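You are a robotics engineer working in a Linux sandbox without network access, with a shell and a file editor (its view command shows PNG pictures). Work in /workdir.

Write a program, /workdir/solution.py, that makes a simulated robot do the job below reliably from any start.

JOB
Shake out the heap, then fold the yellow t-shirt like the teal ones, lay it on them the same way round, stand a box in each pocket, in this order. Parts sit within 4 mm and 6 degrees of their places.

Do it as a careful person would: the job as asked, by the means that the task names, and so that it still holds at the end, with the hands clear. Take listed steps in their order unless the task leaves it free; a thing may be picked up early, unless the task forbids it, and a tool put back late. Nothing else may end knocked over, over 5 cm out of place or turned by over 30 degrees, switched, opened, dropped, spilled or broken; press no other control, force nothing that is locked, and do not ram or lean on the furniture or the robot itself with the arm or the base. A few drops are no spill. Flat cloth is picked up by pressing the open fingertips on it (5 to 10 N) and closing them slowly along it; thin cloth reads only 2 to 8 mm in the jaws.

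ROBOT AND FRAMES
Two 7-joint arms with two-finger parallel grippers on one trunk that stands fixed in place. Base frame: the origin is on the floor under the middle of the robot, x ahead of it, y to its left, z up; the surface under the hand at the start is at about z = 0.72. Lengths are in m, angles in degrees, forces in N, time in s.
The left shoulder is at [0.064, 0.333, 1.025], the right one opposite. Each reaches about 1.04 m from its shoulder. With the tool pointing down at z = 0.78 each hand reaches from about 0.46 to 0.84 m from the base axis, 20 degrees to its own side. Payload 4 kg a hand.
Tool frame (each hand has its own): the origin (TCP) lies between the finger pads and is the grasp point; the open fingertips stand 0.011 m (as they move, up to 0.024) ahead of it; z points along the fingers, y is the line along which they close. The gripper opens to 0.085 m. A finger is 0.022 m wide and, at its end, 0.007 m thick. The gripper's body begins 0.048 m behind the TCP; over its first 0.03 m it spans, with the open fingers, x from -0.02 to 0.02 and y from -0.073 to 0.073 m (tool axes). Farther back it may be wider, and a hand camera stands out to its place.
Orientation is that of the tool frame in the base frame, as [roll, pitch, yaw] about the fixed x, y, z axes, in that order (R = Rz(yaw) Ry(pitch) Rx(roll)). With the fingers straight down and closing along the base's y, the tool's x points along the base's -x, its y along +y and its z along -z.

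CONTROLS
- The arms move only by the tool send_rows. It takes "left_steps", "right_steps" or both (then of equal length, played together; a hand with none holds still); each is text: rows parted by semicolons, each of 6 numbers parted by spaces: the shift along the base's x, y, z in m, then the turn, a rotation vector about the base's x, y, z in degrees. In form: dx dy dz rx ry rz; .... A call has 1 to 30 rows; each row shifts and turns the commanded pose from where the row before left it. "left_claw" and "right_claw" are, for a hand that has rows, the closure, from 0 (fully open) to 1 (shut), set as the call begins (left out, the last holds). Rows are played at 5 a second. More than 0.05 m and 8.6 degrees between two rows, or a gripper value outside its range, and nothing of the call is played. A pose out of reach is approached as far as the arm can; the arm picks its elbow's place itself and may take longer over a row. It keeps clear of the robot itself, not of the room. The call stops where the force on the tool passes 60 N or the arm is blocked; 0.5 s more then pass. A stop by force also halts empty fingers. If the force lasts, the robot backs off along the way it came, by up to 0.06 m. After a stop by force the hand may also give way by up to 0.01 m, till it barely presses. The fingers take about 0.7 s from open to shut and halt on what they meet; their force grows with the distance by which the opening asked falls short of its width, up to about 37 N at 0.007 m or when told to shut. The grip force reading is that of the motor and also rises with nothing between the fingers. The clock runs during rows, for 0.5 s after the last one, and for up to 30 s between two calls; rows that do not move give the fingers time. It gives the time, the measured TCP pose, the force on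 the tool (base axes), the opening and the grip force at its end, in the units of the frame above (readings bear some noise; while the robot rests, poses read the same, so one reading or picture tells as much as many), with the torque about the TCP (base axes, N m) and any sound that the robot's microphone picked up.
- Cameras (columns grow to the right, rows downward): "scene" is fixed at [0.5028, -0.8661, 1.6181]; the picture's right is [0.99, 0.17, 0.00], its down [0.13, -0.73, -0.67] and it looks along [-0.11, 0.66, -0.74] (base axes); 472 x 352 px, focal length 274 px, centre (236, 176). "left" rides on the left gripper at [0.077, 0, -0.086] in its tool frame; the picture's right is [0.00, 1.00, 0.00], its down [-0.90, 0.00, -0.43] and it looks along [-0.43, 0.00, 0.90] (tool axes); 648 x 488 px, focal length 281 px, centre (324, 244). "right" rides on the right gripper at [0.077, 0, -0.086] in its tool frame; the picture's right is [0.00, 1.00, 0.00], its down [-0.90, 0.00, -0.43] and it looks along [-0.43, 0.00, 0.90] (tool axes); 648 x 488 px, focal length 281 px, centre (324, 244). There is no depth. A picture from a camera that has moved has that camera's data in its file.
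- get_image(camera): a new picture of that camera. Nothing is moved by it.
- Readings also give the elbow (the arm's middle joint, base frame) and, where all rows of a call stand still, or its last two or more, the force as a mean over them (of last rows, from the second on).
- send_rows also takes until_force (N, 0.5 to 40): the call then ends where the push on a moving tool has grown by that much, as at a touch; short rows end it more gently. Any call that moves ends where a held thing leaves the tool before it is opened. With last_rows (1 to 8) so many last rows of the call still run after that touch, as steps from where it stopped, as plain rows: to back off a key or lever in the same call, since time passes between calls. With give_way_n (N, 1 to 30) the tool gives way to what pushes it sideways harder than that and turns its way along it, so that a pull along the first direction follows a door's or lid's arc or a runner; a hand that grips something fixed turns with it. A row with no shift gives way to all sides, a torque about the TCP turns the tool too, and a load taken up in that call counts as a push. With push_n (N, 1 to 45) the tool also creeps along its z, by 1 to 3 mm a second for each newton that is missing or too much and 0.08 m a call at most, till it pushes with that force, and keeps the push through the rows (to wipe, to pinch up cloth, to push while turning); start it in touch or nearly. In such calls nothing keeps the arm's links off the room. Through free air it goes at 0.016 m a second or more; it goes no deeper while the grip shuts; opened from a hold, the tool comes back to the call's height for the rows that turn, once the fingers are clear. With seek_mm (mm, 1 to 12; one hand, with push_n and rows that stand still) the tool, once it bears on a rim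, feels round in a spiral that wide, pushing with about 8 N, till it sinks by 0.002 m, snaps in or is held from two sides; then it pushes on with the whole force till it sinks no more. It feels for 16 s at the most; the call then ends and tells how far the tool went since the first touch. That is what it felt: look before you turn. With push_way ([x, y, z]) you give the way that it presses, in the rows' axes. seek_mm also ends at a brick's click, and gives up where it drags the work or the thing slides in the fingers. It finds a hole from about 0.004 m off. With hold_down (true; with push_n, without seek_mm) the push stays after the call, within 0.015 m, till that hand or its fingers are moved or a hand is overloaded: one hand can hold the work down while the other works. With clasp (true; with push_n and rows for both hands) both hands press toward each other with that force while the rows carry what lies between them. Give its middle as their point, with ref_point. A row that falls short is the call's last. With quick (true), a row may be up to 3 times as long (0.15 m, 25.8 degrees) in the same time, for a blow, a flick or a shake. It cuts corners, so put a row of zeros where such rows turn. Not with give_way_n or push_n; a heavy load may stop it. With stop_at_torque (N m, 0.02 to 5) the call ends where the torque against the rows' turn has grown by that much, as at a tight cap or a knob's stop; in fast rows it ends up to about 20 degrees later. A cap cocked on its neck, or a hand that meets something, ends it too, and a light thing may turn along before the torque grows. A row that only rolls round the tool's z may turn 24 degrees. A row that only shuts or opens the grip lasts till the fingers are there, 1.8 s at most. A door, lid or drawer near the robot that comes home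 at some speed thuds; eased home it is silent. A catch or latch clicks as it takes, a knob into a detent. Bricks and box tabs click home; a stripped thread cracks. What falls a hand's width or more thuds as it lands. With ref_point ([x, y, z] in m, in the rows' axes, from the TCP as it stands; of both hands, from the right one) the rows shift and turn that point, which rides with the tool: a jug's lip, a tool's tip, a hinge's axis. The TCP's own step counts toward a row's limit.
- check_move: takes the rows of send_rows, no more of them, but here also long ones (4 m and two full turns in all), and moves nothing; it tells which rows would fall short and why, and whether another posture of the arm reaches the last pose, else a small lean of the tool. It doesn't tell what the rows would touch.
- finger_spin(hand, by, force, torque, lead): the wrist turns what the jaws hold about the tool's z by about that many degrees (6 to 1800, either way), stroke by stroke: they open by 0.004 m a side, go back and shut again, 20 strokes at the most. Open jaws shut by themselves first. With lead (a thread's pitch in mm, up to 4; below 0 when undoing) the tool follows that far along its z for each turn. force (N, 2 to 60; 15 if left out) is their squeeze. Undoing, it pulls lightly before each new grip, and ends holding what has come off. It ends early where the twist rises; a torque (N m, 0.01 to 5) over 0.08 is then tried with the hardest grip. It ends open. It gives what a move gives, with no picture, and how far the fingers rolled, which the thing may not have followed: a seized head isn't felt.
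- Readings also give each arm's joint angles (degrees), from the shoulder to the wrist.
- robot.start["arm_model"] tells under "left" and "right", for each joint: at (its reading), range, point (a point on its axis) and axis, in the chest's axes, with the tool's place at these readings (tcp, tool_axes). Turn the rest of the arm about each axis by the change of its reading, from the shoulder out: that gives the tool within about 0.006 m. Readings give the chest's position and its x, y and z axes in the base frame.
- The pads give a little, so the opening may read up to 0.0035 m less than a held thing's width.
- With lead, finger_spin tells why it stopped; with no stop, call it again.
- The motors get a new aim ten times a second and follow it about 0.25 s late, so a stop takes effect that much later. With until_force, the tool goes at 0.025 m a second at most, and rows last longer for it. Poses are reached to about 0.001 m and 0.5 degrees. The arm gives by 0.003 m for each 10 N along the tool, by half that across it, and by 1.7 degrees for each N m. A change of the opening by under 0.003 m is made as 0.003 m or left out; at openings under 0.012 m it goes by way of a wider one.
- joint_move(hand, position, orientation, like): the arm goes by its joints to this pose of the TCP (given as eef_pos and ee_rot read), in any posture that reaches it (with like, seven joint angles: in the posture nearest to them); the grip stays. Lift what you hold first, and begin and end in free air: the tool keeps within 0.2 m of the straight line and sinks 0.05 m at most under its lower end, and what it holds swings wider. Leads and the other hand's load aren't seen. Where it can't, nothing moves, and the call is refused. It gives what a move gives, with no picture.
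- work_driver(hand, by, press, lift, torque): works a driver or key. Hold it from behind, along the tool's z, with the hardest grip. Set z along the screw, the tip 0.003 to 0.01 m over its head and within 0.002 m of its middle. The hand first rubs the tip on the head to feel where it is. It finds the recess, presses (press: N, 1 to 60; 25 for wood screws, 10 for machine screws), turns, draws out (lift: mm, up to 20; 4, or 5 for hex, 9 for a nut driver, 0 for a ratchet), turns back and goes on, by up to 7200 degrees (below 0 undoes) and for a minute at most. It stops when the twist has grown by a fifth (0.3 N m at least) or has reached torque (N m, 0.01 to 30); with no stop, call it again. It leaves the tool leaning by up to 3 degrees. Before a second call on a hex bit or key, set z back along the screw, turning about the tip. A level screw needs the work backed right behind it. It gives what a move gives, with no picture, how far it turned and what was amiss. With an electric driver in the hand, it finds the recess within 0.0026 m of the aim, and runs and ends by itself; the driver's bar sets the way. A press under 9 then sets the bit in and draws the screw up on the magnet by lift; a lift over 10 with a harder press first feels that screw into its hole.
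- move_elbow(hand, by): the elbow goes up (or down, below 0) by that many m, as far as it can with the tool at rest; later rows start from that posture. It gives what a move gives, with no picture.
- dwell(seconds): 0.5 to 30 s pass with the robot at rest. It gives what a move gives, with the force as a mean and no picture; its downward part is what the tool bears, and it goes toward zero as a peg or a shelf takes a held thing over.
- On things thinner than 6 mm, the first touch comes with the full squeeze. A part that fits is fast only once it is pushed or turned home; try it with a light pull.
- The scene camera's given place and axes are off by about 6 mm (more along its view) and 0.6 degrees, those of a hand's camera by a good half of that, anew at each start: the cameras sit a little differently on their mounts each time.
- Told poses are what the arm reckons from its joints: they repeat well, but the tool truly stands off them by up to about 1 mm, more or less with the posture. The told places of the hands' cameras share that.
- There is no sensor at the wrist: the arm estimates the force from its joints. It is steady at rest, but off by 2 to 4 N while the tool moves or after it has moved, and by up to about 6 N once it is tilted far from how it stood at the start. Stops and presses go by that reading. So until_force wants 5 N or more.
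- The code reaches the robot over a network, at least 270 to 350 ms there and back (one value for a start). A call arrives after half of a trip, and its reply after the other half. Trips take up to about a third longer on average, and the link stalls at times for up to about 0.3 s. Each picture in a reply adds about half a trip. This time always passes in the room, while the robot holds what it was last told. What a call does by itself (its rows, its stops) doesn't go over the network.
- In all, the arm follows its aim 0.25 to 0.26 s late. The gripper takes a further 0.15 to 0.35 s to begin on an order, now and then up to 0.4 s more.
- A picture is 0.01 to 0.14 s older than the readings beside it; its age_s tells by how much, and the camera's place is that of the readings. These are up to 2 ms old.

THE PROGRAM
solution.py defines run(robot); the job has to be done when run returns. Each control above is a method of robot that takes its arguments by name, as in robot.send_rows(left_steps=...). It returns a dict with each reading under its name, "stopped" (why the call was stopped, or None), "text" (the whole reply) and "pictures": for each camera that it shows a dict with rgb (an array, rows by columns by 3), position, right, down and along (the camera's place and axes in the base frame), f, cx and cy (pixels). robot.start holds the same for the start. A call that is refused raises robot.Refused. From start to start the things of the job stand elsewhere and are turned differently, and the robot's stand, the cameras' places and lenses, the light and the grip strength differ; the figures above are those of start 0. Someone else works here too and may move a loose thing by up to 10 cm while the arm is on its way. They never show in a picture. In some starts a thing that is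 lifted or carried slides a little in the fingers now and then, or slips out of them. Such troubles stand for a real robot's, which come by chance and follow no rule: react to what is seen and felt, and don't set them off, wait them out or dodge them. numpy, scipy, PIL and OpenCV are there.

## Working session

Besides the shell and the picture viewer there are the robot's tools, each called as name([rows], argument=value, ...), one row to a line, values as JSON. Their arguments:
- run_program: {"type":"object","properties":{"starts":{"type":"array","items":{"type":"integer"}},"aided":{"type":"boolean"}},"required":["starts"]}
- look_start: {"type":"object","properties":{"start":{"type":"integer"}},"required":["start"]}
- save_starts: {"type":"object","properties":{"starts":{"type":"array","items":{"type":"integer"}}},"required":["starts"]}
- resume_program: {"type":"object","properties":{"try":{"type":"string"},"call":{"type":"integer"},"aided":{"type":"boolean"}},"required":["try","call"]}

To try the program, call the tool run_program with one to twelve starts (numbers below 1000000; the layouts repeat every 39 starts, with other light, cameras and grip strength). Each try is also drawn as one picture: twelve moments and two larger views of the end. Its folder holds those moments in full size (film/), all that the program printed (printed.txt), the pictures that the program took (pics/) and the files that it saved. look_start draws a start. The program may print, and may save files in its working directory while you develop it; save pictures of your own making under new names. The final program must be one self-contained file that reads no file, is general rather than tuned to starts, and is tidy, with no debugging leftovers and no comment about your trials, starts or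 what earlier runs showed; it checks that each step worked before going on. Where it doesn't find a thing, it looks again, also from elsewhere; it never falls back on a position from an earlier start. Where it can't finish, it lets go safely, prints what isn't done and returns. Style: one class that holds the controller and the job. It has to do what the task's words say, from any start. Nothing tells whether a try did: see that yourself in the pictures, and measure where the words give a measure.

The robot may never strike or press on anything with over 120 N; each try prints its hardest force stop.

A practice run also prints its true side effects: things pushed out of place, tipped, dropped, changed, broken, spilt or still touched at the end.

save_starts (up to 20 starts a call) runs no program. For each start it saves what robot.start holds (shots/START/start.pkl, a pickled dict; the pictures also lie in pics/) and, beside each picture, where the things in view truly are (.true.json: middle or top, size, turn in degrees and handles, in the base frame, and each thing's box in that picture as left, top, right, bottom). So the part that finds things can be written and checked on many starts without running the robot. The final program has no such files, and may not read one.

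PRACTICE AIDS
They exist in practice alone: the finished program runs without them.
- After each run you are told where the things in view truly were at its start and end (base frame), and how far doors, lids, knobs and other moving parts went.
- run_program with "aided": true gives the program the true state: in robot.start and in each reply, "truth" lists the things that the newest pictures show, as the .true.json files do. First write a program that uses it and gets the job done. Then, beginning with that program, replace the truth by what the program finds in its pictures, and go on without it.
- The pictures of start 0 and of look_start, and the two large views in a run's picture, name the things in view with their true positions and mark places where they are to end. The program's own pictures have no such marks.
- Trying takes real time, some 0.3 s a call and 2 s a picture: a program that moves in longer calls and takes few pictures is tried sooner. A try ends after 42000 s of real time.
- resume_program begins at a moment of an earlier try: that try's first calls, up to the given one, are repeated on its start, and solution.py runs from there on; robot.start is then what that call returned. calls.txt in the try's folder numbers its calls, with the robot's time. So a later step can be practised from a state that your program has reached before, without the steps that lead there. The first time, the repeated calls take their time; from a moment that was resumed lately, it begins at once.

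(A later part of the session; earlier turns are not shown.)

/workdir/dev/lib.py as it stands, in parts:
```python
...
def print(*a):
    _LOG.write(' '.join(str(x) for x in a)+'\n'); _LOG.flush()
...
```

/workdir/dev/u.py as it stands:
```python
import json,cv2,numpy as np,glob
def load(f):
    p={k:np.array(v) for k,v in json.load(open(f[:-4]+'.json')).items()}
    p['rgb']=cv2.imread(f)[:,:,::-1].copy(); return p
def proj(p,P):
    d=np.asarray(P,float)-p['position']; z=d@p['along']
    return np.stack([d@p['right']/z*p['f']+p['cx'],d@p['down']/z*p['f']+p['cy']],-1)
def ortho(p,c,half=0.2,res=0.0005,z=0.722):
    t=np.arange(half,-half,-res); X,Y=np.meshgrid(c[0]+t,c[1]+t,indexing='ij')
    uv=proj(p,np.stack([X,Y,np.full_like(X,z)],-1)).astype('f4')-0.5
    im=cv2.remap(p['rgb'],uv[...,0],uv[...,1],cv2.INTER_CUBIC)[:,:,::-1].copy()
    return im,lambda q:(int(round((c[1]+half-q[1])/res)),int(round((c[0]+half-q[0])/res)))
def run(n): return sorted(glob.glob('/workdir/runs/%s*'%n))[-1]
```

run_program(starts=[5,7,24,21,10,12], aided=true)

```text
start 5: the program ran to its end; ended at 82 s after 44 calls; force stops 0; side effects: none; picture: runs/009_start5/film.png
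truly, at the start (base frame, m): yellow t-shirt middle [0.831, 0.514, 0.752], its own corners (two of the hem, then the upper outer ends) [[0.812, 0.437, 0.721], [0.826, 0.509, 0.721], [0.94, 0.532, 0.721], [0.741, 0.485, 0.721]], the middle of its top edge [0.878, 0.588, 0.725], 21% lying open; wafer cube box middle [0.408, -0.51, 0.757], turned 65.0 degrees; wafer cube box middle [0.493, -0.485, 0.757], turned 15.0 degrees; wafer cube box middle [0.558, -0.494, 0.757], turned -80.0 degrees; wafer cube box middle [0.623, -0.485, 0.757], turned -84.0 degrees; wafer cube box middle [0.723, -0.572, 0.737], turned 21.0 degrees; cubes board middle [0.552, -0.495, 0.723], turned -82.0 degrees; left full carton flap middle [0.634, -0.805, 1.122], turned to 243.0 degrees (shut 0.0, open 190.0); folded teal t-shirt middle [0.617, -0.278, 0.755], turned -90.0 degrees; strawberry wafer multipack middle [0.901, -0.506, 0.977], turned 87.0 degrees; prize tray middle [0.56, -0.28, 0.733], turned -90.0 degrees; folded teal t-shirt middle [0.62, -0.282, 0.734], turned -90.0 degrees; pandan wafer multipack middle [0.888, -0.721, 0.889], turned 87.0 degrees; near empty carton flap middle [0.879, -0.185, 1.004], turned to 212.0 degrees (shut 0.0, open 190.0); strawberry wafer multipack middle [0.967, -0.508, 0.977], turned 87.0 degrees
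truly, at the end (base frame, m): yellow t-shirt middle [0.831, 0.514, 0.752], its own corners (two of the hem, then the upper outer ends) [[0.812, 0.437, 0.721], [0.826, 0.509, 0.721], [0.94, 0.532, 0.721], [0.741, 0.485, 0.721]], the middle of its top edge [0.878, 0.588, 0.725], 21% lying open; wafer cube box middle [0.408, -0.51, 0.757], turned 65.0 degrees; wafer cube box middle [0.493, -0.485, 0.757], turned 15.0 degrees; wafer cube box middle [0.558, -0.494, 0.757], turned -80.0 degrees; wafer cube box middle [0.623, -0.485, 0.757], turned -84.0 degrees; wafer cube box middle [0.723, -0.572, 0.737], turned 21.0 degrees; barcode reader clear key middle [0.416, 0.538, 0.763], slid to -0.0 (shut 0.0, open 0.002); barcode reader middle [0.44, 0.54, 0.742], turned -30.0 degrees; barcode reader power key middle [0.43, 0.562, 0.763], slid to -0.0 (shut 0.0, open 0.002); prize tray middle [0.56, -0.28, 0.733], turned -90.0 degrees
truly, parts that move: left full carton flap turns from 0 (shut) to 190 (open) degrees: 243 at the start, 243 to 243 on the way, 243 at the end; near empty carton flap turns from 0 (shut) to 190 (open) degrees: 212 at the start, 212 to 212 on the way, 212 at the end; barcode reader power key slides from 0 (shut) to 2 (open) mm: -0 at the start, -0 to -0 on the way, -0 at the end; barcode reader clear key slides from 0 (shut) to 2 (open) mm: -0 at the start, -0 to -0 on the way, -0 at the end

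start 7: the program ran to its end; ended at 81 s after 44 calls; force stops 0; side effects: none; picture: runs/009_start7/film.png
truly, at the start (base frame, m): yellow t-shirt middle [0.708, 0.423, 0.752], its own corners (two of the hem, then the upper outer ends) [[0.705, 0.343, 0.721], [0.704, 0.416, 0.721], [0.811, 0.463, 0.721], [0.626, 0.375, 0.721]], the middle of its top edge [0.739, 0.504, 0.725], 20% lying open; wafer cube box middle [0.27, -0.57, 0.756], turned -13.0 degrees; wafer cube box middle [0.358, -0.609, 0.757], turned 75.0 degrees; wafer cube box middle [0.536, -0.608, 0.757], turned 72.0 degrees; wafer cube box middle [0.44, -0.68, 0.737], turned -170.0 degrees; wafer cube box middle [0.635, -0.583, 0.755], turned 21.0 degrees; cubes board middle [0.45, -0.575, 0.723], turned -90.0 degrees; folded teal t-shirt middle [0.517, -0.378, 0.755], turned -90.0 degrees; folded teal t-shirt middle [0.52, -0.382, 0.734], turned -90.0 degrees; prize tray middle [0.46, -0.38, 0.733], turned -90.0 degrees; strawberry wafer multipack middle [0.801, -0.606, 0.977], turned 87.0 degrees; pandan wafer multipack middle [0.801, -0.609, 0.889], turned 87.0 degrees; left full carton flap middle [0.534, -0.905, 1.122], turned to 243.0 degrees (shut 0.0, open 190.0); near empty carton flap middle [0.779, -0.285, 1.004], turned to 212.0 degrees (shut 0.0, open 190.0); strawberry wafer multipack middle [0.867, -0.608, 0.977], turned 87.0 degrees; strawberry wafer multipack middle [0.867, -0.615, 0.889], turned 87.0 degrees
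truly, at the end (base frame, m): yellow t-shirt middle [0.708, 0.423, 0.752], its own corners (two of the hem, then the upper outer ends) [[0.705, 0.343, 0.721], [0.704, 0.416, 0.721], [0.811, 0.463, 0.721], [0.626, 0.375, 0.721]], the middle of its top edge [0.739, 0.504, 0.725], 20% lying open; wafer cube box middle [0.27, -0.57, 0.756], turned -13.0 degrees; wafer cube box middle [0.358, -0.609, 0.757], turned 75.0 degrees; wafer cube box middle [0.536, -0.608, 0.757], turned 72.0 degrees; wafer cube box middle [0.44, -0.68, 0.737], turned -170.0 degrees; wafer cube box middle [0.635, -0.583, 0.755], turned 21.0 degrees; barcode reader clear key middle [0.316, 0.438, 0.763], slid to -0.0 (shut 0.0, open 0.002); barcode reader middle [0.34, 0.44, 0.742], turned -30.0 degrees; barcode reader power key middle [0.33, 0.462, 0.763], slid to -0.0 (shut 0.0, open 0.002); prize tray middle [0.46, -0.38, 0.733], turned -90.0 degrees; folded teal t-shirt middle [0.517, -0.378, 0.755], turned -90.0 degrees; folded teal t-shirt middle [0.52, -0.382, 0.734], turned -90.0 degrees
truly, parts that move: left full carton flap turns from 0 (shut) to 190 (open) degrees: 243 at the start, 243 to 243 on the way, 243 at the end; near empty carton flap turns from 0 (shut) to 190 (open) degrees: 212 at the start, 212 to 212 on the way, 212 at the end; barcode reader power key slides from 0 (shut) to 2 (open) mm: -0 at the start, -0 to -0 on the way, -0 at the end; barcode reader clear key slides from 0 (shut) to 2 (open) mm: -0 at the start, -0 to -0 on the way, -0 at the end

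start 24: the program ran to its end; ended at 74 s after 44 calls; force stops 0; side effects: none; picture: runs/009_start24/film.png
truly, at the start (base frame, m): yellow t-shirt middle [0.799, 0.408, 0.752], its own corners (two of the hem, then the upper outer ends) [[0.806, 0.328, 0.721], [0.796, 0.401, 0.721], [0.896, 0.46, 0.721], [0.723, 0.35, 0.721]], the middle of its top edge [0.819, 0.493, 0.725], 21% lying open; wafer cube box middle [0.413, -0.679, 0.737], turned 178.0 degrees; wafer cube box middle [0.544, -0.675, 0.737], turned 177.0 degrees; wafer cube box middle [0.556, -0.563, 0.757], turned -133.0 degrees; wafer cube box middle [0.622, -0.575, 0.757], turned -92.0 degrees; wafer cube box middle [0.694, -0.611, 0.757], turned -60.0 degrees; prize tray middle [0.56, -0.38, 0.733], turned -90.0 degrees; folded teal t-shirt middle [0.617, -0.378, 0.755], turned -90.0 degrees; cubes board middle [0.55, -0.575, 0.723], turned -90.0 degrees; folded teal t-shirt middle [0.62, -0.382, 0.734], turned -90.0 degrees
truly, at the end (base frame, m): yellow t-shirt middle [0.799, 0.408, 0.752], its own corners (two of the hem, then the upper outer ends) [[0.806, 0.328, 0.721], [0.796, 0.401, 0.721], [0.896, 0.46, 0.721], [0.723, 0.35, 0.721]], the middle of its top edge [0.819, 0.493, 0.725], 21% lying open; wafer cube box middle [0.413, -0.679, 0.737], turned 178.0 degrees; wafer cube box middle [0.544, -0.675, 0.737], turned 177.0 degrees; wafer cube box middle [0.556, -0.563, 0.757], turned -133.0 degrees; wafer cube box middle [0.622, -0.575, 0.757], turned -92.0 degrees; wafer cube box middle [0.694, -0.611, 0.757], turned -60.0 degrees; barcode reader clear key middle [0.416, 0.438, 0.763], slid to -0.0 (shut 0.0, open 0.002); barcode reader middle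 [0.44, 0.44, 0.742], turned -30.0 degrees; barcode reader power key middle [0.43, 0.462, 0.763], slid to -0.0 (shut 0.0, open 0.002); prize tray middle [0.56, -0.38, 0.733], turned -90.0 degrees
truly, parts that move: barcode reader power key slides from 0 (shut) to 2 (open) mm: -0 at the start, -0 to -0 on the way, -0 at the end; barcode reader clear key slides from 0 (shut) to 2 (open) mm: -0 at the start, -0 to -0 on the way, -0 at the end; near empty carton flap turns from 0 (shut) to 190 (open) degrees: 212 at the start, 212 to 212 on the way, 212 at the end; left full carton flap turns from 0 (shut) to 190 (open) degrees: 243 at the start, 243 to 243 on the way, 243 at the end

start 21: the program ran to its end; ended at 32 s after 15 calls; force stops 0; side effects: none; picture: runs/009_start21/film.png
truly, at the start (base frame, m): yellow t-shirt middle [0.704, 0.183, 0.752], its own corners (two of the hem, then the upper outer ends) [[0.716, 0.104, 0.721], [0.701, 0.176, 0.721], [0.797, 0.242, 0.721], [0.632, 0.121, 0.721]], the middle of its top edge [0.718, 0.269, 0.725], 21% lying open; wafer cube box middle [0.324, -0.775, 0.757], turned -92.0 degrees; wafer cube box middle [0.307, -0.88, 0.737], turned -3.0 degrees; wafer cube box middle [0.456, -0.804, 0.757], turned -74.0 degrees; wafer cube box middle [0.522, -0.775, 0.757], turned -92.0 degrees; wafer cube box middle [0.381, -0.782, 0.757], turned -114.0 degrees; cubes board middle [0.45, -0.775, 0.723], turned -90.0 degrees; prize tray middle [0.46, -0.58, 0.733], turned -90.0 degrees; folded teal t-shirt middle [0.517, -0.578, 0.755], turned -90.0 degrees; folded teal t-shirt middle [0.52, -0.582, 0.734], turned -90.0 degrees
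truly, at the end (base frame, m): yellow t-shirt middle [0.704, 0.183, 0.752], its own corners (two of the hem, then the upper outer ends) [[0.716, 0.104, 0.721], [0.701, 0.176, 0.721], [0.797, 0.242, 0.721], [0.632, 0.121, 0.721]], the middle of its top edge [0.718, 0.269, 0.725], 21% lying open; wafer cube box middle [0.324, -0.775, 0.757], turned -92.0 degrees; wafer cube box middle [0.307, -0.88, 0.737], turned -3.0 degrees; wafer cube box middle [0.456, -0.804, 0.757], turned -74.0 degrees; wafer cube box middle [0.522, -0.775, 0.757], turned -92.0 degrees; wafer cube box middle [0.381, -0.782, 0.757], turned -114.0 degrees; cubes board middle [0.45, -0.775, 0.723], turned -90.0 degrees; prize tray middle [0.46, -0.58, 0.733], turned -90.0 degrees; barcode reader power key middle [0.33, 0.262, 0.763], slid to -0.0 (shut 0.0, open 0.002); barcode reader clear key middle [0.316, 0.238, 0.763], slid to -0.0 (shut 0.0, open 0.002); barcode reader middle [0.34, 0.24, 0.742], turned -30.0 degrees; folded teal t-shirt middle [0.517, -0.578, 0.755], turned -90.0 degrees; strawberry wafer pack middle [0.52, 0.385, 0.731], turned -86.0 degrees; folded teal t-shirt middle [0.52, -0.582, 0.734], turned -90.0 degrees; orange wafer pack middle [0.352, 0.438, 0.752], turned 3.0 degrees; sponge middle [0.65, 0.44, 0.736], turned -20.0 degrees
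truly, parts that move: barcode reader power key slides from 0 (shut) to 2 (open) mm: -0 at the start, -0 to -0 on the way, -0 at the end; barcode reader clear key slides from 0 (shut) to 2 (open) mm: -0 at the start, -0 to -0 on the way, -0 at the end; near empty carton flap turns from 0 (shut) to 190 (open) degrees: 212 at the start, 212 to 212 on the way, 212 at the end

start 10: the program ran to its end; ended at 33 s after 15 calls; force stops 0; side effects: none; picture: runs/009_start10/film.png
truly, at the start (base frame, m): yellow t-shirt middle [0.809, 0.505, 0.752], its own corners (two of the hem, then the upper outer ends) [[0.804, 0.426, 0.721], [0.805, 0.499, 0.721], [0.913, 0.542, 0.721], [0.726, 0.459, 0.721]], the middle of its top edge [0.842, 0.586, 0.725], 21% lying open; wafer cube box middle [0.386, -0.465, 0.757], turned 10.0 degrees; wafer cube box middle [0.476, -0.496, 0.757], turned 44.0 degrees; wafer cube box middle [0.556, -0.475, 0.757], turned -88.0 degrees; wafer cube box middle [0.626, -0.5, 0.757], turned -83.0 degrees; wafer cube box middle [0.702, -0.576, 0.737], turned 159.0 degrees; prize tray middle [0.56, -0.28, 0.733], turned -90.0 degrees; cubes board middle [0.55, -0.475, 0.723], turned -90.0 degrees; folded teal t-shirt middle [0.617, -0.278, 0.755], turned -90.0 degrees; folded teal t-shirt middle [0.62, -0.282, 0.734], turned -90.0 degrees; left full carton flap middle [0.634, -0.805, 1.122], turned to 243.0 degrees (shut 0.0, open 190.0); strawberry wafer multipack middle [0.901, -0.506, 0.977], turned 87.0 degrees
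truly, at the end (base frame, m): yellow t-shirt middle [0.809, 0.505, 0.752], its own corners (two of the hem, then the upper outer ends) [[0.804, 0.426, 0.721], [0.805, 0.499, 0.721], [0.913, 0.542, 0.721], [0.726, 0.459, 0.721]], the middle of its top edge [0.842, 0.586, 0.725], 21% lying open; wafer cube box middle [0.386, -0.465, 0.757], turned 10.0 degrees; wafer cube box middle [0.476, -0.496, 0.757], turned 44.0 degrees; wafer cube box middle [0.556, -0.475, 0.757], turned -88.0 degrees; wafer cube box middle [0.626, -0.5, 0.757], turned -83.0 degrees; wafer cube box middle [0.702, -0.576, 0.737], turned 159.0 degrees; cubes board middle [0.55, -0.475, 0.723], turned -90.0 degrees; prize tray middle [0.56, -0.28, 0.733], turned -90.0 degrees; barcode reader power key middle [0.43, 0.562, 0.763], slid to -0.0 (shut 0.0, open 0.002); barcode reader clear key middle [0.416, 0.538, 0.763], slid to -0.0 (shut 0.0, open 0.002); barcode reader middle [0.44, 0.54, 0.742], turned -30.0 degrees; left full carton flap middle [0.634, -0.805, 1.122], turned to 243.0 degrees (shut 0.0, open 190.0); folded teal t-shirt middle [0.617, -0.278, 0.755], turned -90.0 degrees; strawberry wafer pack middle [0.62, 0.685, 0.731], turned -86.0 degrees; folded teal t-shirt middle [0.62, -0.282, 0.734], turned -90.0 degrees; orange wafer pack middle [0.452, 0.738, 0.752], turned 3.0 degrees
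truly, parts that move: left full carton flap turns from 0 (shut) to 190 (open) degrees: 243 at the start, 243 to 243 on the way, 243 at the end; barcode reader power key slides from 0 (shut) to 2 (open) mm: -0 at the start, -0 to -0 on the way, -0 at the end; barcode reader clear key slides from 0 (shut) to 2 (open) mm: -0 at the start, -0 to -0 on the way, -0 at the end; near empty carton flap turns from 0 (shut) to 190 (open) degrees: 212 at the start, 212 to 212 on the way, 212 at the end

start 12: the program ran to its end; ended at 36 s after 15 calls; force stops 0; side effects: none; picture: runs/009_start12/film.png
truly, at the start (base frame, m): yellow t-shirt middle [0.75, 0.55, 0.752], its own corners (two of the hem, then the upper outer ends) [[0.76, 0.471, 0.721], [0.747, 0.543, 0.721], [0.845, 0.606, 0.721], [0.677, 0.49, 0.721]], the middle of its top edge [0.767, 0.636, 0.725], 21% lying open; wafer cube box middle [0.374, -0.425, 0.757], turned -92.0 degrees; wafer cube box middle [0.44, -0.425, 0.757], turned -90.0 degrees; wafer cube box middle [0.505, -0.4, 0.757], turned 142.0 degrees; wafer cube box middle [0.478, -0.525, 0.737], turned -26.0 degrees; wafer cube box middle [0.577, -0.408, 0.757], turned -49.0 degrees; folded teal t-shirt middle [0.567, -0.228, 0.755], turned -90.0 degrees; cubes board middle [0.5, -0.425, 0.723], turned -90.0 degrees; folded teal t-shirt middle [0.57, -0.232, 0.734], turned -90.0 degrees; prize tray middle [0.51, -0.23, 0.733], turned -90.0 degrees; near empty carton flap middle [0.829, -0.135, 1.004], turned to 212.0 degrees (shut 0.0, open 190.0); pandan wafer multipack middle [0.851, -0.459, 0.889], turned 87.0 degrees
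truly, at the end (base frame, m): yellow t-shirt middle [0.75, 0.55, 0.752], its own corners (two of the hem, then the upper outer ends) [[0.76, 0.471, 0.721], [0.747, 0.543, 0.721], [0.845, 0.606, 0.721], [0.677, 0.49, 0.721]], the middle of its top edge [0.767, 0.636, 0.725], 21% lying open; wafer cube box middle [0.374, -0.425, 0.757], turned -92.0 degrees; wafer cube box middle [0.44, -0.425, 0.757], turned -90.0 degrees; wafer cube box middle [0.505, -0.4, 0.757], turned 142.0 degrees; wafer cube box middle [0.478, -0.525, 0.737], turned -26.0 degrees; wafer cube box middle [0.577, -0.408, 0.757], turned -49.0 degrees; cubes board middle [0.5, -0.425, 0.723], turned -90.0 degrees; prize tray middle [0.51, -0.23, 0.733], turned -90.0 degrees; barcode reader power key middle [0.38, 0.612, 0.763], slid to -0.0 (shut 0.0, open 0.002); barcode reader clear key middle [0.366, 0.588, 0.763], slid to -0.0 (shut 0.0, open 0.002); barcode reader middle [0.39, 0.59, 0.742], turned -30.0 degrees; folded teal t-shirt middle [0.567, -0.228, 0.755], turned -90.0 degrees; strawberry wafer pack middle [0.57, 0.735, 0.731], turned -86.0 degrees; folded teal t-shirt middle [0.57, -0.232, 0.734], turned -90.0 degrees; orange wafer pack middle [0.402, 0.788, 0.752], turned 3.0 degrees; sponge middle [0.7, 0.79, 0.736], turned -20.0 degrees
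truly, parts that move: near empty carton flap turns from 0 (shut) to 190 (open) degrees: 212 at the start, 212 to 212 on the way, 212 at the end; barcode reader power key slides from 0 (shut) to 2 (open) mm: -0 at the start, -0 to -0 on the way, -0 at the end; barcode reader clear key slides from 0 (shut) to 2 (open) mm: -0 at the start, -0 to -0 on the way, -0 at the end
```

```bash
cd /workdir/dev; for s in 5 7 24; do grep '^x' ../runs/009_start$s/log.txt | cut -c1-190; done; python3 - <<'E'
import cv2,glob,numpy as np
fs=sorted(glob.glob('../runs/009_start5/pics/*t.png'))[2:8]
im=[cv2.imread(f) for f in fs]
cv2.imwrite('a.png',np.vstack([np.hstack(im[:3]),np.hstack(im[3:])]))
E
```

```text
x 0.78 270 90 0 w 0.2 err [[-0.001, 0.002, -0.002], [-0.0, -0.0, 0.0]] [0.3, 0.4] d [np.float64(0.7), np.float64(0.71)] [] None
x 0.78 270 90 0 w 0.16 err [[0.001, -0.001, 0.001], [-0.0, 0.001, -0.001]] [0.1, 0.2] d [np.float64(0.71), np.float64(0.71)] [] None
x 0.78 270 90 0 w 0.13 err [[-0.001, 0.001, -0.001], [0.001, 0.0, 0.0]] [0.4, 0.3] d [np.float64(0.71), np.float64(0.71)] [] None
x 0.78 270 90 0 w 0.11 err [[0.0, -0.0, 0.001], [-0.0, -0.0, 0.0]] [0.2, 0.3] d [np.float64(0.71), np.float64(0.7)] [] None
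x 0.78 270 90 0 w 0.09 err [[-0.0, -0.001, -0.001], [-0.0, -0.0, -0.0]] [0.1, 0.6] d [np.float64(0.7), np.float64(0.71)] [] None
x 0.78 270 90 30 w 0.2 err [[0.0, 0.001, 0.002], [0.0, -0.0, 0.001]] [0.1, 0.2] d [np.float64(0.71), np.float64(0.71)] [] None
x 0.78 270 90 30 w 0.16 err [[-0.0, -0.0, -0.001], [0.0, -0.0, -0.001]] [0.1, 0.3] d [np.float64(0.7), np.float64(0.7)] [] None
x 0.78 270 90 30 w 0.13 err [[0.0, 0.0, -0.001], [-0.001, 0.0, -0.001]] [0.2, 0.4] d [np.float64(0.7), np.float64(0.7)] [] None
x 0.78 270 90 30 w 0.11 err [[0.0, -0.0, 0.0], [0.0, 0.0, -0.0]] [0.3, 0.2] d [np.float64(0.7), np.float64(0.71)] [] None
x 0.78 270 90 30 w 0.09 err [[0.0, 0.0, 0.0], [0.0, -0.0, 0.0]] [0.3, 0.3] d [np.float64(0.7), np.float64(0.71)] [] None
x 0.41 270 90 0 w 0.2 err [[-0.001, -0.0, -0.001], [-0.0, -0.001, 0.001]] [0.6, 0.2] d [np.float64(0.36), np.float64(0.54)] [] None
x 0.41 270 90 0 w 0.16 err [[0.0, -0.0, 0.0], [-0.0, -0.0, -0.001]] [0.3, 0.2] d [np.float64(0.37), np.float64(0.55)] [] None
x 0.41 270 90 0 w 0.13 err [[0.0, 0.0, -0.001], [0.0, 0.0, 0.0]] [0.3, 0.2] d [np.float64(0.37), np.float64(0.56)] [] None
x 0.41 270 90 0 w 0.11 err [[-0.0, -0.001, 0.0], [0.0, -0.001, 0.0]] [0.5, 0.2] d [np.float64(0.37), np.float64(0.57)] [] None
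x 0.41 270 90 0 w 0.09 err [[0.0, 0.007, -0.001], [0.002, -0.005, -0.001]] [1.0, 1.3] d [np.float64(0.38), np.float64(0.58)] [] None
x 0.41 270 90 30 w 0.2 err [[-0.0, 0.0, 0.0], [0.001, -0.0, -0.0]] [0.3, 0.3] d [np.float64(0.36), np.float64(0.43)] [] None
x 0.41 270 90 30 w 0.16 err [[0.0, 0.001, -0.0], [-0.001, 0.001, 0.0]] [0.1, 0.4] d [np.float64(0.36), np.float64(0.44)] [] None
x 0.41 270 90 30 w 0.13 err [[0.0, -0.0, 0.0], [-0.001, 0.0, 0.0]] [0.3, 0.4] d [np.float64(0.36), np.float64(0.45)] [] None
x 0.41 270 90 30 w 0.11 err [[-0.0, 0.0, -0.0], [0.0, -0.0, -0.001]] [0.5, 0.2] d [np.float64(0.35), np.float64(0.46)] [] None
x 0.41 270 90 30 w 0.09 err [[-0.001, -0.001, -0.001], [0.0, -0.0, 0.0]] [0.5, 0.3] d [np.float64(0.35), np.float64(0.46)] [] None
x 0.68 270 90 15 w 0.2 err [[-0.0, -0.0, -0.001], [-0.001, 0.001, -0.001]] [0.3, 0.1] d [np.float64(0.63), np.float64(0.66)] [] None
x 0.68 270 90 15 w 0.16 err [[0.001, 0.0, 0.001], [0.0, -0.001, 0.001]] [0.3, 0.1] d [np.float64(0.63), np.float64(0.67)] [] None
x 0.68 270 90 15 w 0.13 err [[0.0, -0.0, -0.001], [-0.0, -0.0, -0.0]] [0.3, 0.1] d [np.float64(0.63), np.float64(0.67)] [] None
x 0.68 270 90 15 w 0.11 err [[0.0, -0.0, 0.001], [0.0, 0.0, 0.0]] [0.4, 0.1] d [np.float64(0.64), np.float64(0.68)] [] None
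x 0.68 270 90 15 w 0.09 err [[0.0, 0.001, -0.0], [-0.0, 0.0, 0.0]] [0.4, 0.3] d [np.float64(0.64), np.float64(0.68)] [] None
x 0.68 90 270 45 w 0.2 err [[-0.001, 0.021, 0.058], [0.0, -0.024, 0.054]] [75.2, 63.4] d [np.float64(0.62), np.float64(0.62)] ['left hand out of reach, approached as fa'] None
x 0.68 90 270 45 w 0.16 err [[-0.002, 0.042, 0.056], [-0.0, -0.04, 0.049]] [74.7, 56.8] d [np.float64(0.62), np.float64(0.63)] ['left hand out of reach, approached as fa'] None
x 0.68 90 270 45 w 0.13 err [[-0.002, 0.056, 0.057], [0.0, -0.049, 0.043]] [74.4, 51.3] d [np.float64(0.62), np.float64(0.63)] ['left hand out of reach, approached as fa'] None
x 0.68 90 270 45 w 0.11 err [[-0.003, 0.066, 0.056], [0.0, -0.053, 0.039]] [73.8, 46.3] d [np.float64(0.62), np.float64(0.63)] ['left hand out of reach, approached as fa'] None
x 0.68 90 270 45 w 0.09 err [[-0.003, 0.076, 0.055], [-0.0, -0.057, 0.035]] [73.7, 41.8] d [np.float64(0.62), np.float64(0.63)] ['left hand out of reach, approached as fa'] None
x 0.31 270 90 15 w 0.2 err [[-0.0, 0.001, 0.0], [0.001, -0.001, 0.001]] [0.1, 0.4] d [np.float64(0.27), np.float64(0.34)] [] None
x 0.31 270 90 15 w 0.16 err [[0.0, -0.001, 0.0], [0.0, 0.0, -0.0]] [0.1, 0.2] d [np.float64(0.28), np.float64(0.35)] [] None
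x 0.31 270 90 15 w 0.13 err [[0.0, -0.0, -0.0], [-0.0, 0.0, -0.0]] [0.4, 0.1] d [np.float64(0.28), np.float64(0.36)] [] None
x 0.31 270 90 15 w 0.11 err [[-0.0, 0.001, -0.0], [-0.0, -0.0, 0.0]] [0.1, 0.3] d [np.float64(0.29), np.float64(0.37)] [] None
x 0.31 270 90 15 w 0.09 err [[-0.0, -0.0, -0.0], [-0.001, 0.0, 0.0]] [0.2, 0.2] d [np.float64(0.29), np.float64(0.38)] [] None
x 0.31 90 270 45 w 0.2 err [[-0.001, 0.05, 0.065], [-0.002, -0.068, 0.084]] [5.4, 11.1] d [np.float64(0.25), np.float64(0.26)] ['right hand out of reach, approached as f'] None
x 0.31 90 270 45 w 0.16 err [[-0.001, 0.046, 0.043], [-0.003, -0.086, 0.079]] [3.6, 10.7] d [np.float64(0.25), np.float64(0.27)] ['right hand out of reach, approached as f'] None
x 0.31 90 270 45 w 0.13 err [[-0.0, 0.041, 0.028], [-0.003, -0.099, 0.077]] [2.4, 10.8] d [np.float64(0.25), np.float64(0.27)] ['right hand out of reach, approached as f'] None
x 0.31 90 270 45 w 0.11 err [[-0.0, 0.034, 0.019], [-0.004, -0.106, 0.074]] [1.7, 10.5] d [np.float64(0.25), np.float64(0.28)] ['right hand out of reach, approached as f'] None
x 0.31 90 270 45 w 0.09 err [[0.0, 0.033, 0.014], [-0.004, -0.114, 0.072]] [1.2, 10.5] d [np.float64(0.25), np.float64(0.28)] ['right hand out of reach, approached as f'] None
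x 0.78 180 180 0 w 0.2 err [[-0.0, 0.0, -0.0], [0.001, 0.001, 0.0]] [0.6, 0.4] d [np.float64(0.71), np.float64(0.71)] [] None
x 0.78 180 180 0 w 0.16 err [[0.001, -0.001, 0.001], [-0.0, -0.0, -0.001]] [0.4, 0.2] d [np.float64(0.7), np.float64(0.71)] [] None
x 0.78 180 180 0 w 0.13 err [[-0.001, 0.0, -0.001], [0.0, 0.0, 0.0]] [0.2, 0.1] d [np.float64(0.71), np.float64(0.7)] [] None
x 0.78 180 180 0 w 0.11 err [[0.001, 0.005, -0.001], [0.001, -0.004, -0.0]] [0.5, 0.5] d [np.float64(0.71), np.float64(0.71)] [] None
x 0.78 180 180 0 w 0.09 err [[0.004, 0.014, -0.001], [0.004, -0.012, -0.0]] [1.2, 1.2] d [np.float64(0.7), np.float64(0.71)] [] None
x 0.78 180 180 35 w 0.2 err [[0.0, 0.001, -0.001], [0.001, -0.001, -0.0]] [0.4, 0.4] d [np.float64(0.7), np.float64(0.7)] [] None
x 0.78 180 180 35 w 0.16 err [[0.0, 0.0, 0.0], [-0.0, -0.001, -0.001]] [0.1, 0.2] d [np.float64(0.71), np.float64(0.71)] [] None
x 0.78 180 180 35 w 0.13 err [[0.001, -0.001, -0.001], [-0.0, 0.0, -0.001]] [0.1, 0.3] d [np.float64(0.7), np.float64(0.7)] [] None
x 0.78 180 180 35 w 0.11 err [[-0.0, 0.001, 0.001], [0.0, 0.0, 0.001]] [0.1, 0.1] d [np.float64(0.7), np.float64(0.7)] [] None
x 0.78 180 180 35 w 0.09 err [[-0.0, 0.0, -0.0], [-0.0, -0.0, 0.001]] [0.3, 0.1] d [np.float64(0.7), np.float64(0.71)] [] None
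x 0.41 180 180 0 w 0.2 err [[0.001, 0.0, -0.001], [0.0, 0.0, -0.002]] [0.4, 0.4] d [np.float64(0.39), np.float64(0.47)] [] None
x 0.41 180 180 0 w 0.16 err [[0.0, -0.001, 0.001], [-0.0, -0.0, 0.001]] [0.5, 0.2] d [np.float64(0.4), np.float64(0.48)] [] None
x 0.41 180 180 0 w 0.13 err [[0.0, 0.002, -0.0], [0.0, -0.001, -0.0]] [0.3, 0.2] d [np.float64(0.41), np.float64(0.49)] [] None
x 0.41 180 180 0 w 0.11 err [[-0.001, 0.01, -0.002], [0.001, -0.01, -0.002]] [1.6, 1.4] d [np.float64(0.41), np.float64(0.5)] [] None
x 0.41 180 180 0 w 0.09 err [[-0.0, 0.019, -0.001], [0.001, -0.019, -0.001]] [2.4, 2.3] d [np.float64(0.42), np.float64(0.51)] ['left hand out of reach, approached as fa', 'right hand out of
x 0.41 180 180 35 w 0.2 err [[0.0, -0.0, -0.0], [-0.001, 0.0, -0.0]] [0.5, 0.4] d [np.float64(0.35), np.float64(0.37)] [] None
x 0.41 180 180 35 w 0.16 err [[-0.0, -0.0, -0.0], [0.001, -0.0, -0.001]] [0.3, 0.4] d [np.float64(0.35), np.float64(0.38)] [] None
x 0.41 180 180 35 w 0.13 err [[0.0, -0.001, -0.0], [-0.001, 0.001, 0.0]] [0.3, 0.3] d [np.float64(0.35), np.float64(0.38)] [] None
x 0.41 180 180 35 w 0.11 err [[-0.001, 0.0, 0.0], [0.0, -0.001, -0.0]] [0.4, 0.3] d [np.float64(0.35), np.float64(0.39)] [] None
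x 0.41 180 180 35 w 0.09 err [[0.001, 0.001, 0.0], [-0.001, 0.0, 0.0]] [0.2, 0.4] d [np.float64(0.35), np.float64(0.39)] [] None
```

View /workdir/dev/a.png

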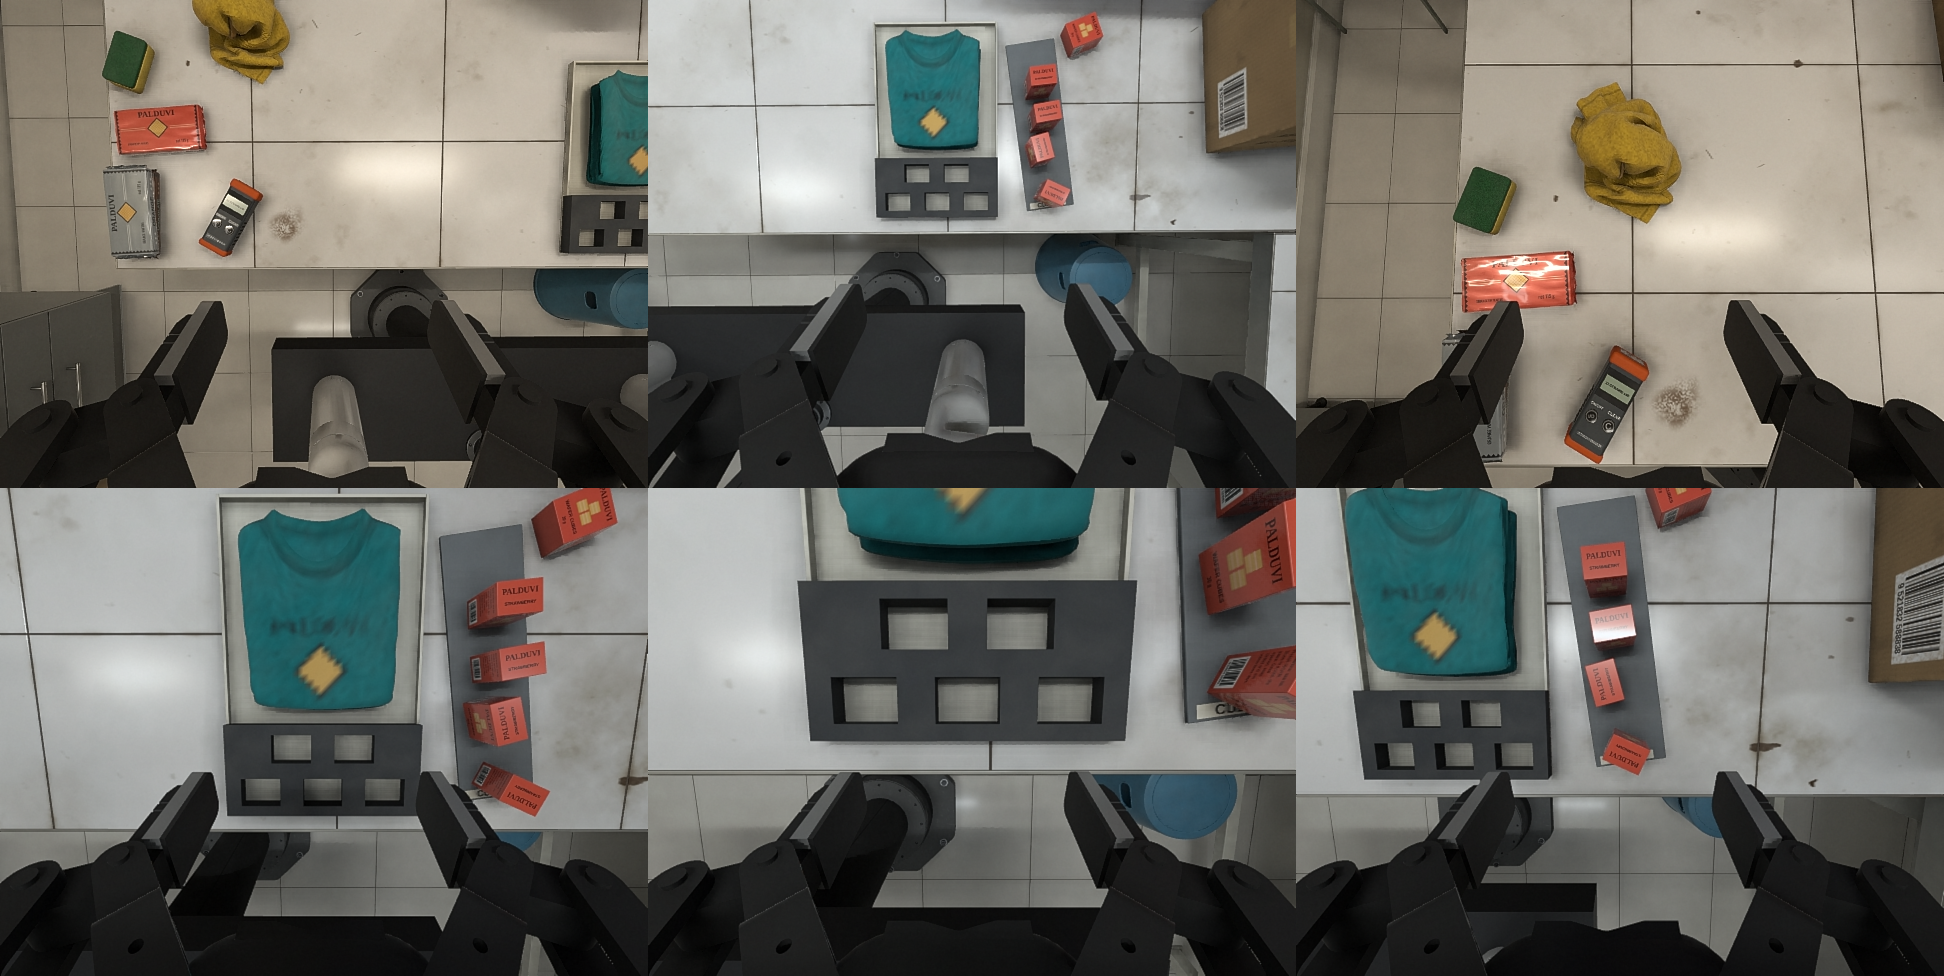

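```bash
cd /workdir/dev
cat > t1.py <<'E'
from u import *
def feats(rgb):
    f=cv2.GaussianBlur(rgb.astype('f4'),(0,0),0.8)+4
    s=f[:280:4,::4].reshape(-1,3); v=s.mean(1); pale=(s.max(1)<1.35*s.min(1))&(v>np.percentile(v,50))&(s.max(1)<254)
    w=np.median(s[pale],0); return f/w,w
for d in sorted(glob.glob('../runs/008_start*'))+sorted(glob.glob('../runs/007_start*')):
    f=sorted(glob.glob(d+'/pics/*left.png'))[2]; p=load(f); g,w=feats(p['rgb'])
    m=(g[...,2]/g[...,1]<0.6)&(g[...,0]/g[...,1]<1.6); m[290:]=0
    n,l,st,_=cv2.connectedComponentsWithStats(m.astype('u1')); k=1+np.argmax(st[1:,4]); m=cv2.erode((l==k).astype('u1'),np.ones((5,5)))>0
    print(d[8:],w.round(),'B/G',np.percentile((g[...,2]/g[...,1])[m],[1,50,99]).round(2),'R/G',np.percentile((g[...,0]/g[...,1])[m],[1,50,99]).round(2),'G',np.percentile(g[...,1][m],[1,50,99]).round(2))
for s in (5,7,24,21,10,12):
    T=json.load(open(f'../shots/{s}/pics/000_scene.true.json'))['things']; tr=np.array([t for t in T if t['name']=='prize tray'][0]['centre'])
    p=load(sorted(glob.glob(f'../runs/009_start{s}/pics/*right.png'))[1]); g,w=feats(p['rgb'])
    out=[]
    for nm,q in (('teal',[0.12,0.05,0.033]),('block',[-0.1,0.1,0.01]),('board',[0.13,-0.2,-0.007]),('carton',[0.05,-0.6,0.05]),('diam',[-0.015,0.005,0.033])):
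        u,v=proj(p,tr+q).astype(int); out.append(nm+str(g[v-2:v+3,u-2:u+3].mean((0,1)).round(2)))
    print(s,w.round(),*out)
E
python3 t1.py
```

```text
008_start0 [195. 190. 186.] B/G [0.36 0.37 0.41] R/G [1.18 1.19 1.22] G [0.62 0.77 0.82]
008_start14 [205. 196. 186.] B/G [0.35 0.37 0.41] R/G [1.18 1.19 1.22] G [0.61 0.75 0.8 ]
008_start25 [183. 192. 191.] B/G [0.35 0.37 0.41] R/G [1.18 1.19 1.21] G [0.61 0.75 0.8 ]
008_start27 [222. 224. 226.] B/G [0.36 0.38 0.45] R/G [1.17 1.19 1.23] G [0.53 0.73 0.79]
008_start28 [168. 161. 156.] B/G [0.33 0.37 0.44] R/G [1.19 1.21 1.24] G [0.46 0.67 0.77]
008_start3 [184. 176. 170.] B/G [0.34 0.37 0.41] R/G [1.18 1.19 1.23] G [0.59 0.74 0.8 ]
008_start35 [217. 214. 215.] B/G [0.36 0.38 0.42] R/G [1.17 1.19 1.21] G [0.64 0.77 0.81]
008_start38 [188. 185. 181.] B/G [0.35 0.37 0.42] R/G [1.17 1.19 1.23] G [0.6  0.73 0.79]
008_start8 [185. 175. 165.] B/G [0.34 0.37 0.4 ] R/G [1.17 1.19 1.22] G [0.59 0.75 0.79]
008_start9 [213. 204. 196.] B/G [0.35 0.37 0.44] R/G [1.17 1.19 1.24] G [0.55 0.72 0.78]
007_start14 [197. 188. 178.] B/G [0.3  0.37 0.49] R/G [1.18 1.19 1.27] G [0.34 0.7  0.77]
007_start27 [210. 211. 212.] B/G [0.36 0.39 0.47] R/G [1.17 1.18 1.22] G [0.52 0.72 0.78]
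007_start28 [160. 153. 148.] B/G [0.33 0.38 0.46] R/G [1.19 1.21 1.23] G [0.47 0.71 0.8 ]
007_start3 [167. 159. 153.] B/G [0.34 0.37 0.43] R/G [1.17 1.19 1.22] G [0.67 0.78 0.84]
007_start38 [193. 190. 187.] B/G [0.34 0.39 0.48] R/G [1.17 1.2  1.24] G [0.45 0.64 0.73]
007_start8 [177. 168. 158.] B/G [0.26 0.38 0.5 ] R/G [1.16 1.18 1.3 ] G [0.34 0.79 0.84]
007_start9 [202. 193. 185.] B/G [0.35 0.38 0.44] R/G [1.16 1.18 1.21] G [0.68 0.79 0.84]
5 [201. 203. 199.] teal[0.21 0.51 0.54] block[0.35 0.36 0.37] board[0.53 0.56 0.58] carton[0.51 0.43 0.32] diam[0.99 0.82 0.51]
7 [206. 209. 203.] teal[0.2  0.5  0.52] block[0.35 0.37 0.37] board[0.53 0.54 0.56] carton[nan nan nan] diam[1.   0.83 0.52]
24 [182. 186. 185.] teal[0.19 0.49 0.51] block[0.36 0.36 0.38] board[0.38 0.35 0.35] carton[nan nan nan] diam[1.   0.83 0.51]
21 [202. 196. 188.] teal[0.19 0.52 0.55] block[0.34 0.35 0.36] board[0.52 0.54 0.57] carton[nan nan nan] diam[0.98 0.81 0.5 ]
10 [216. 207. 203.] teal[0.21 0.53 0.56] block[0.34 0.35 0.36] board[0.54 0.56 0.59] carton[0.5  0.42 0.31] diam[0.97 0.8  0.5 ]
12 [229. 212. 200.] teal[0.21 0.54 0.57] block[0.39 0.4  0.41] board[0.59 0.61 0.63] carton[0.56 0.46 0.34] diam[1.07 0.9  0.57]/workdir/dev/t1.py:16: RuntimeWarning: Mean of empty slice.
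  u,v=proj(p,tr+q).astype(int); out.append(nm+str(g[v-2:v+3,u-2:u+3].mean((0,1)).round(2)))
numpy/_core/_methods.py:136: RuntimeWarning: invalid value encountered in divide
  ret = um.true_divide(
```

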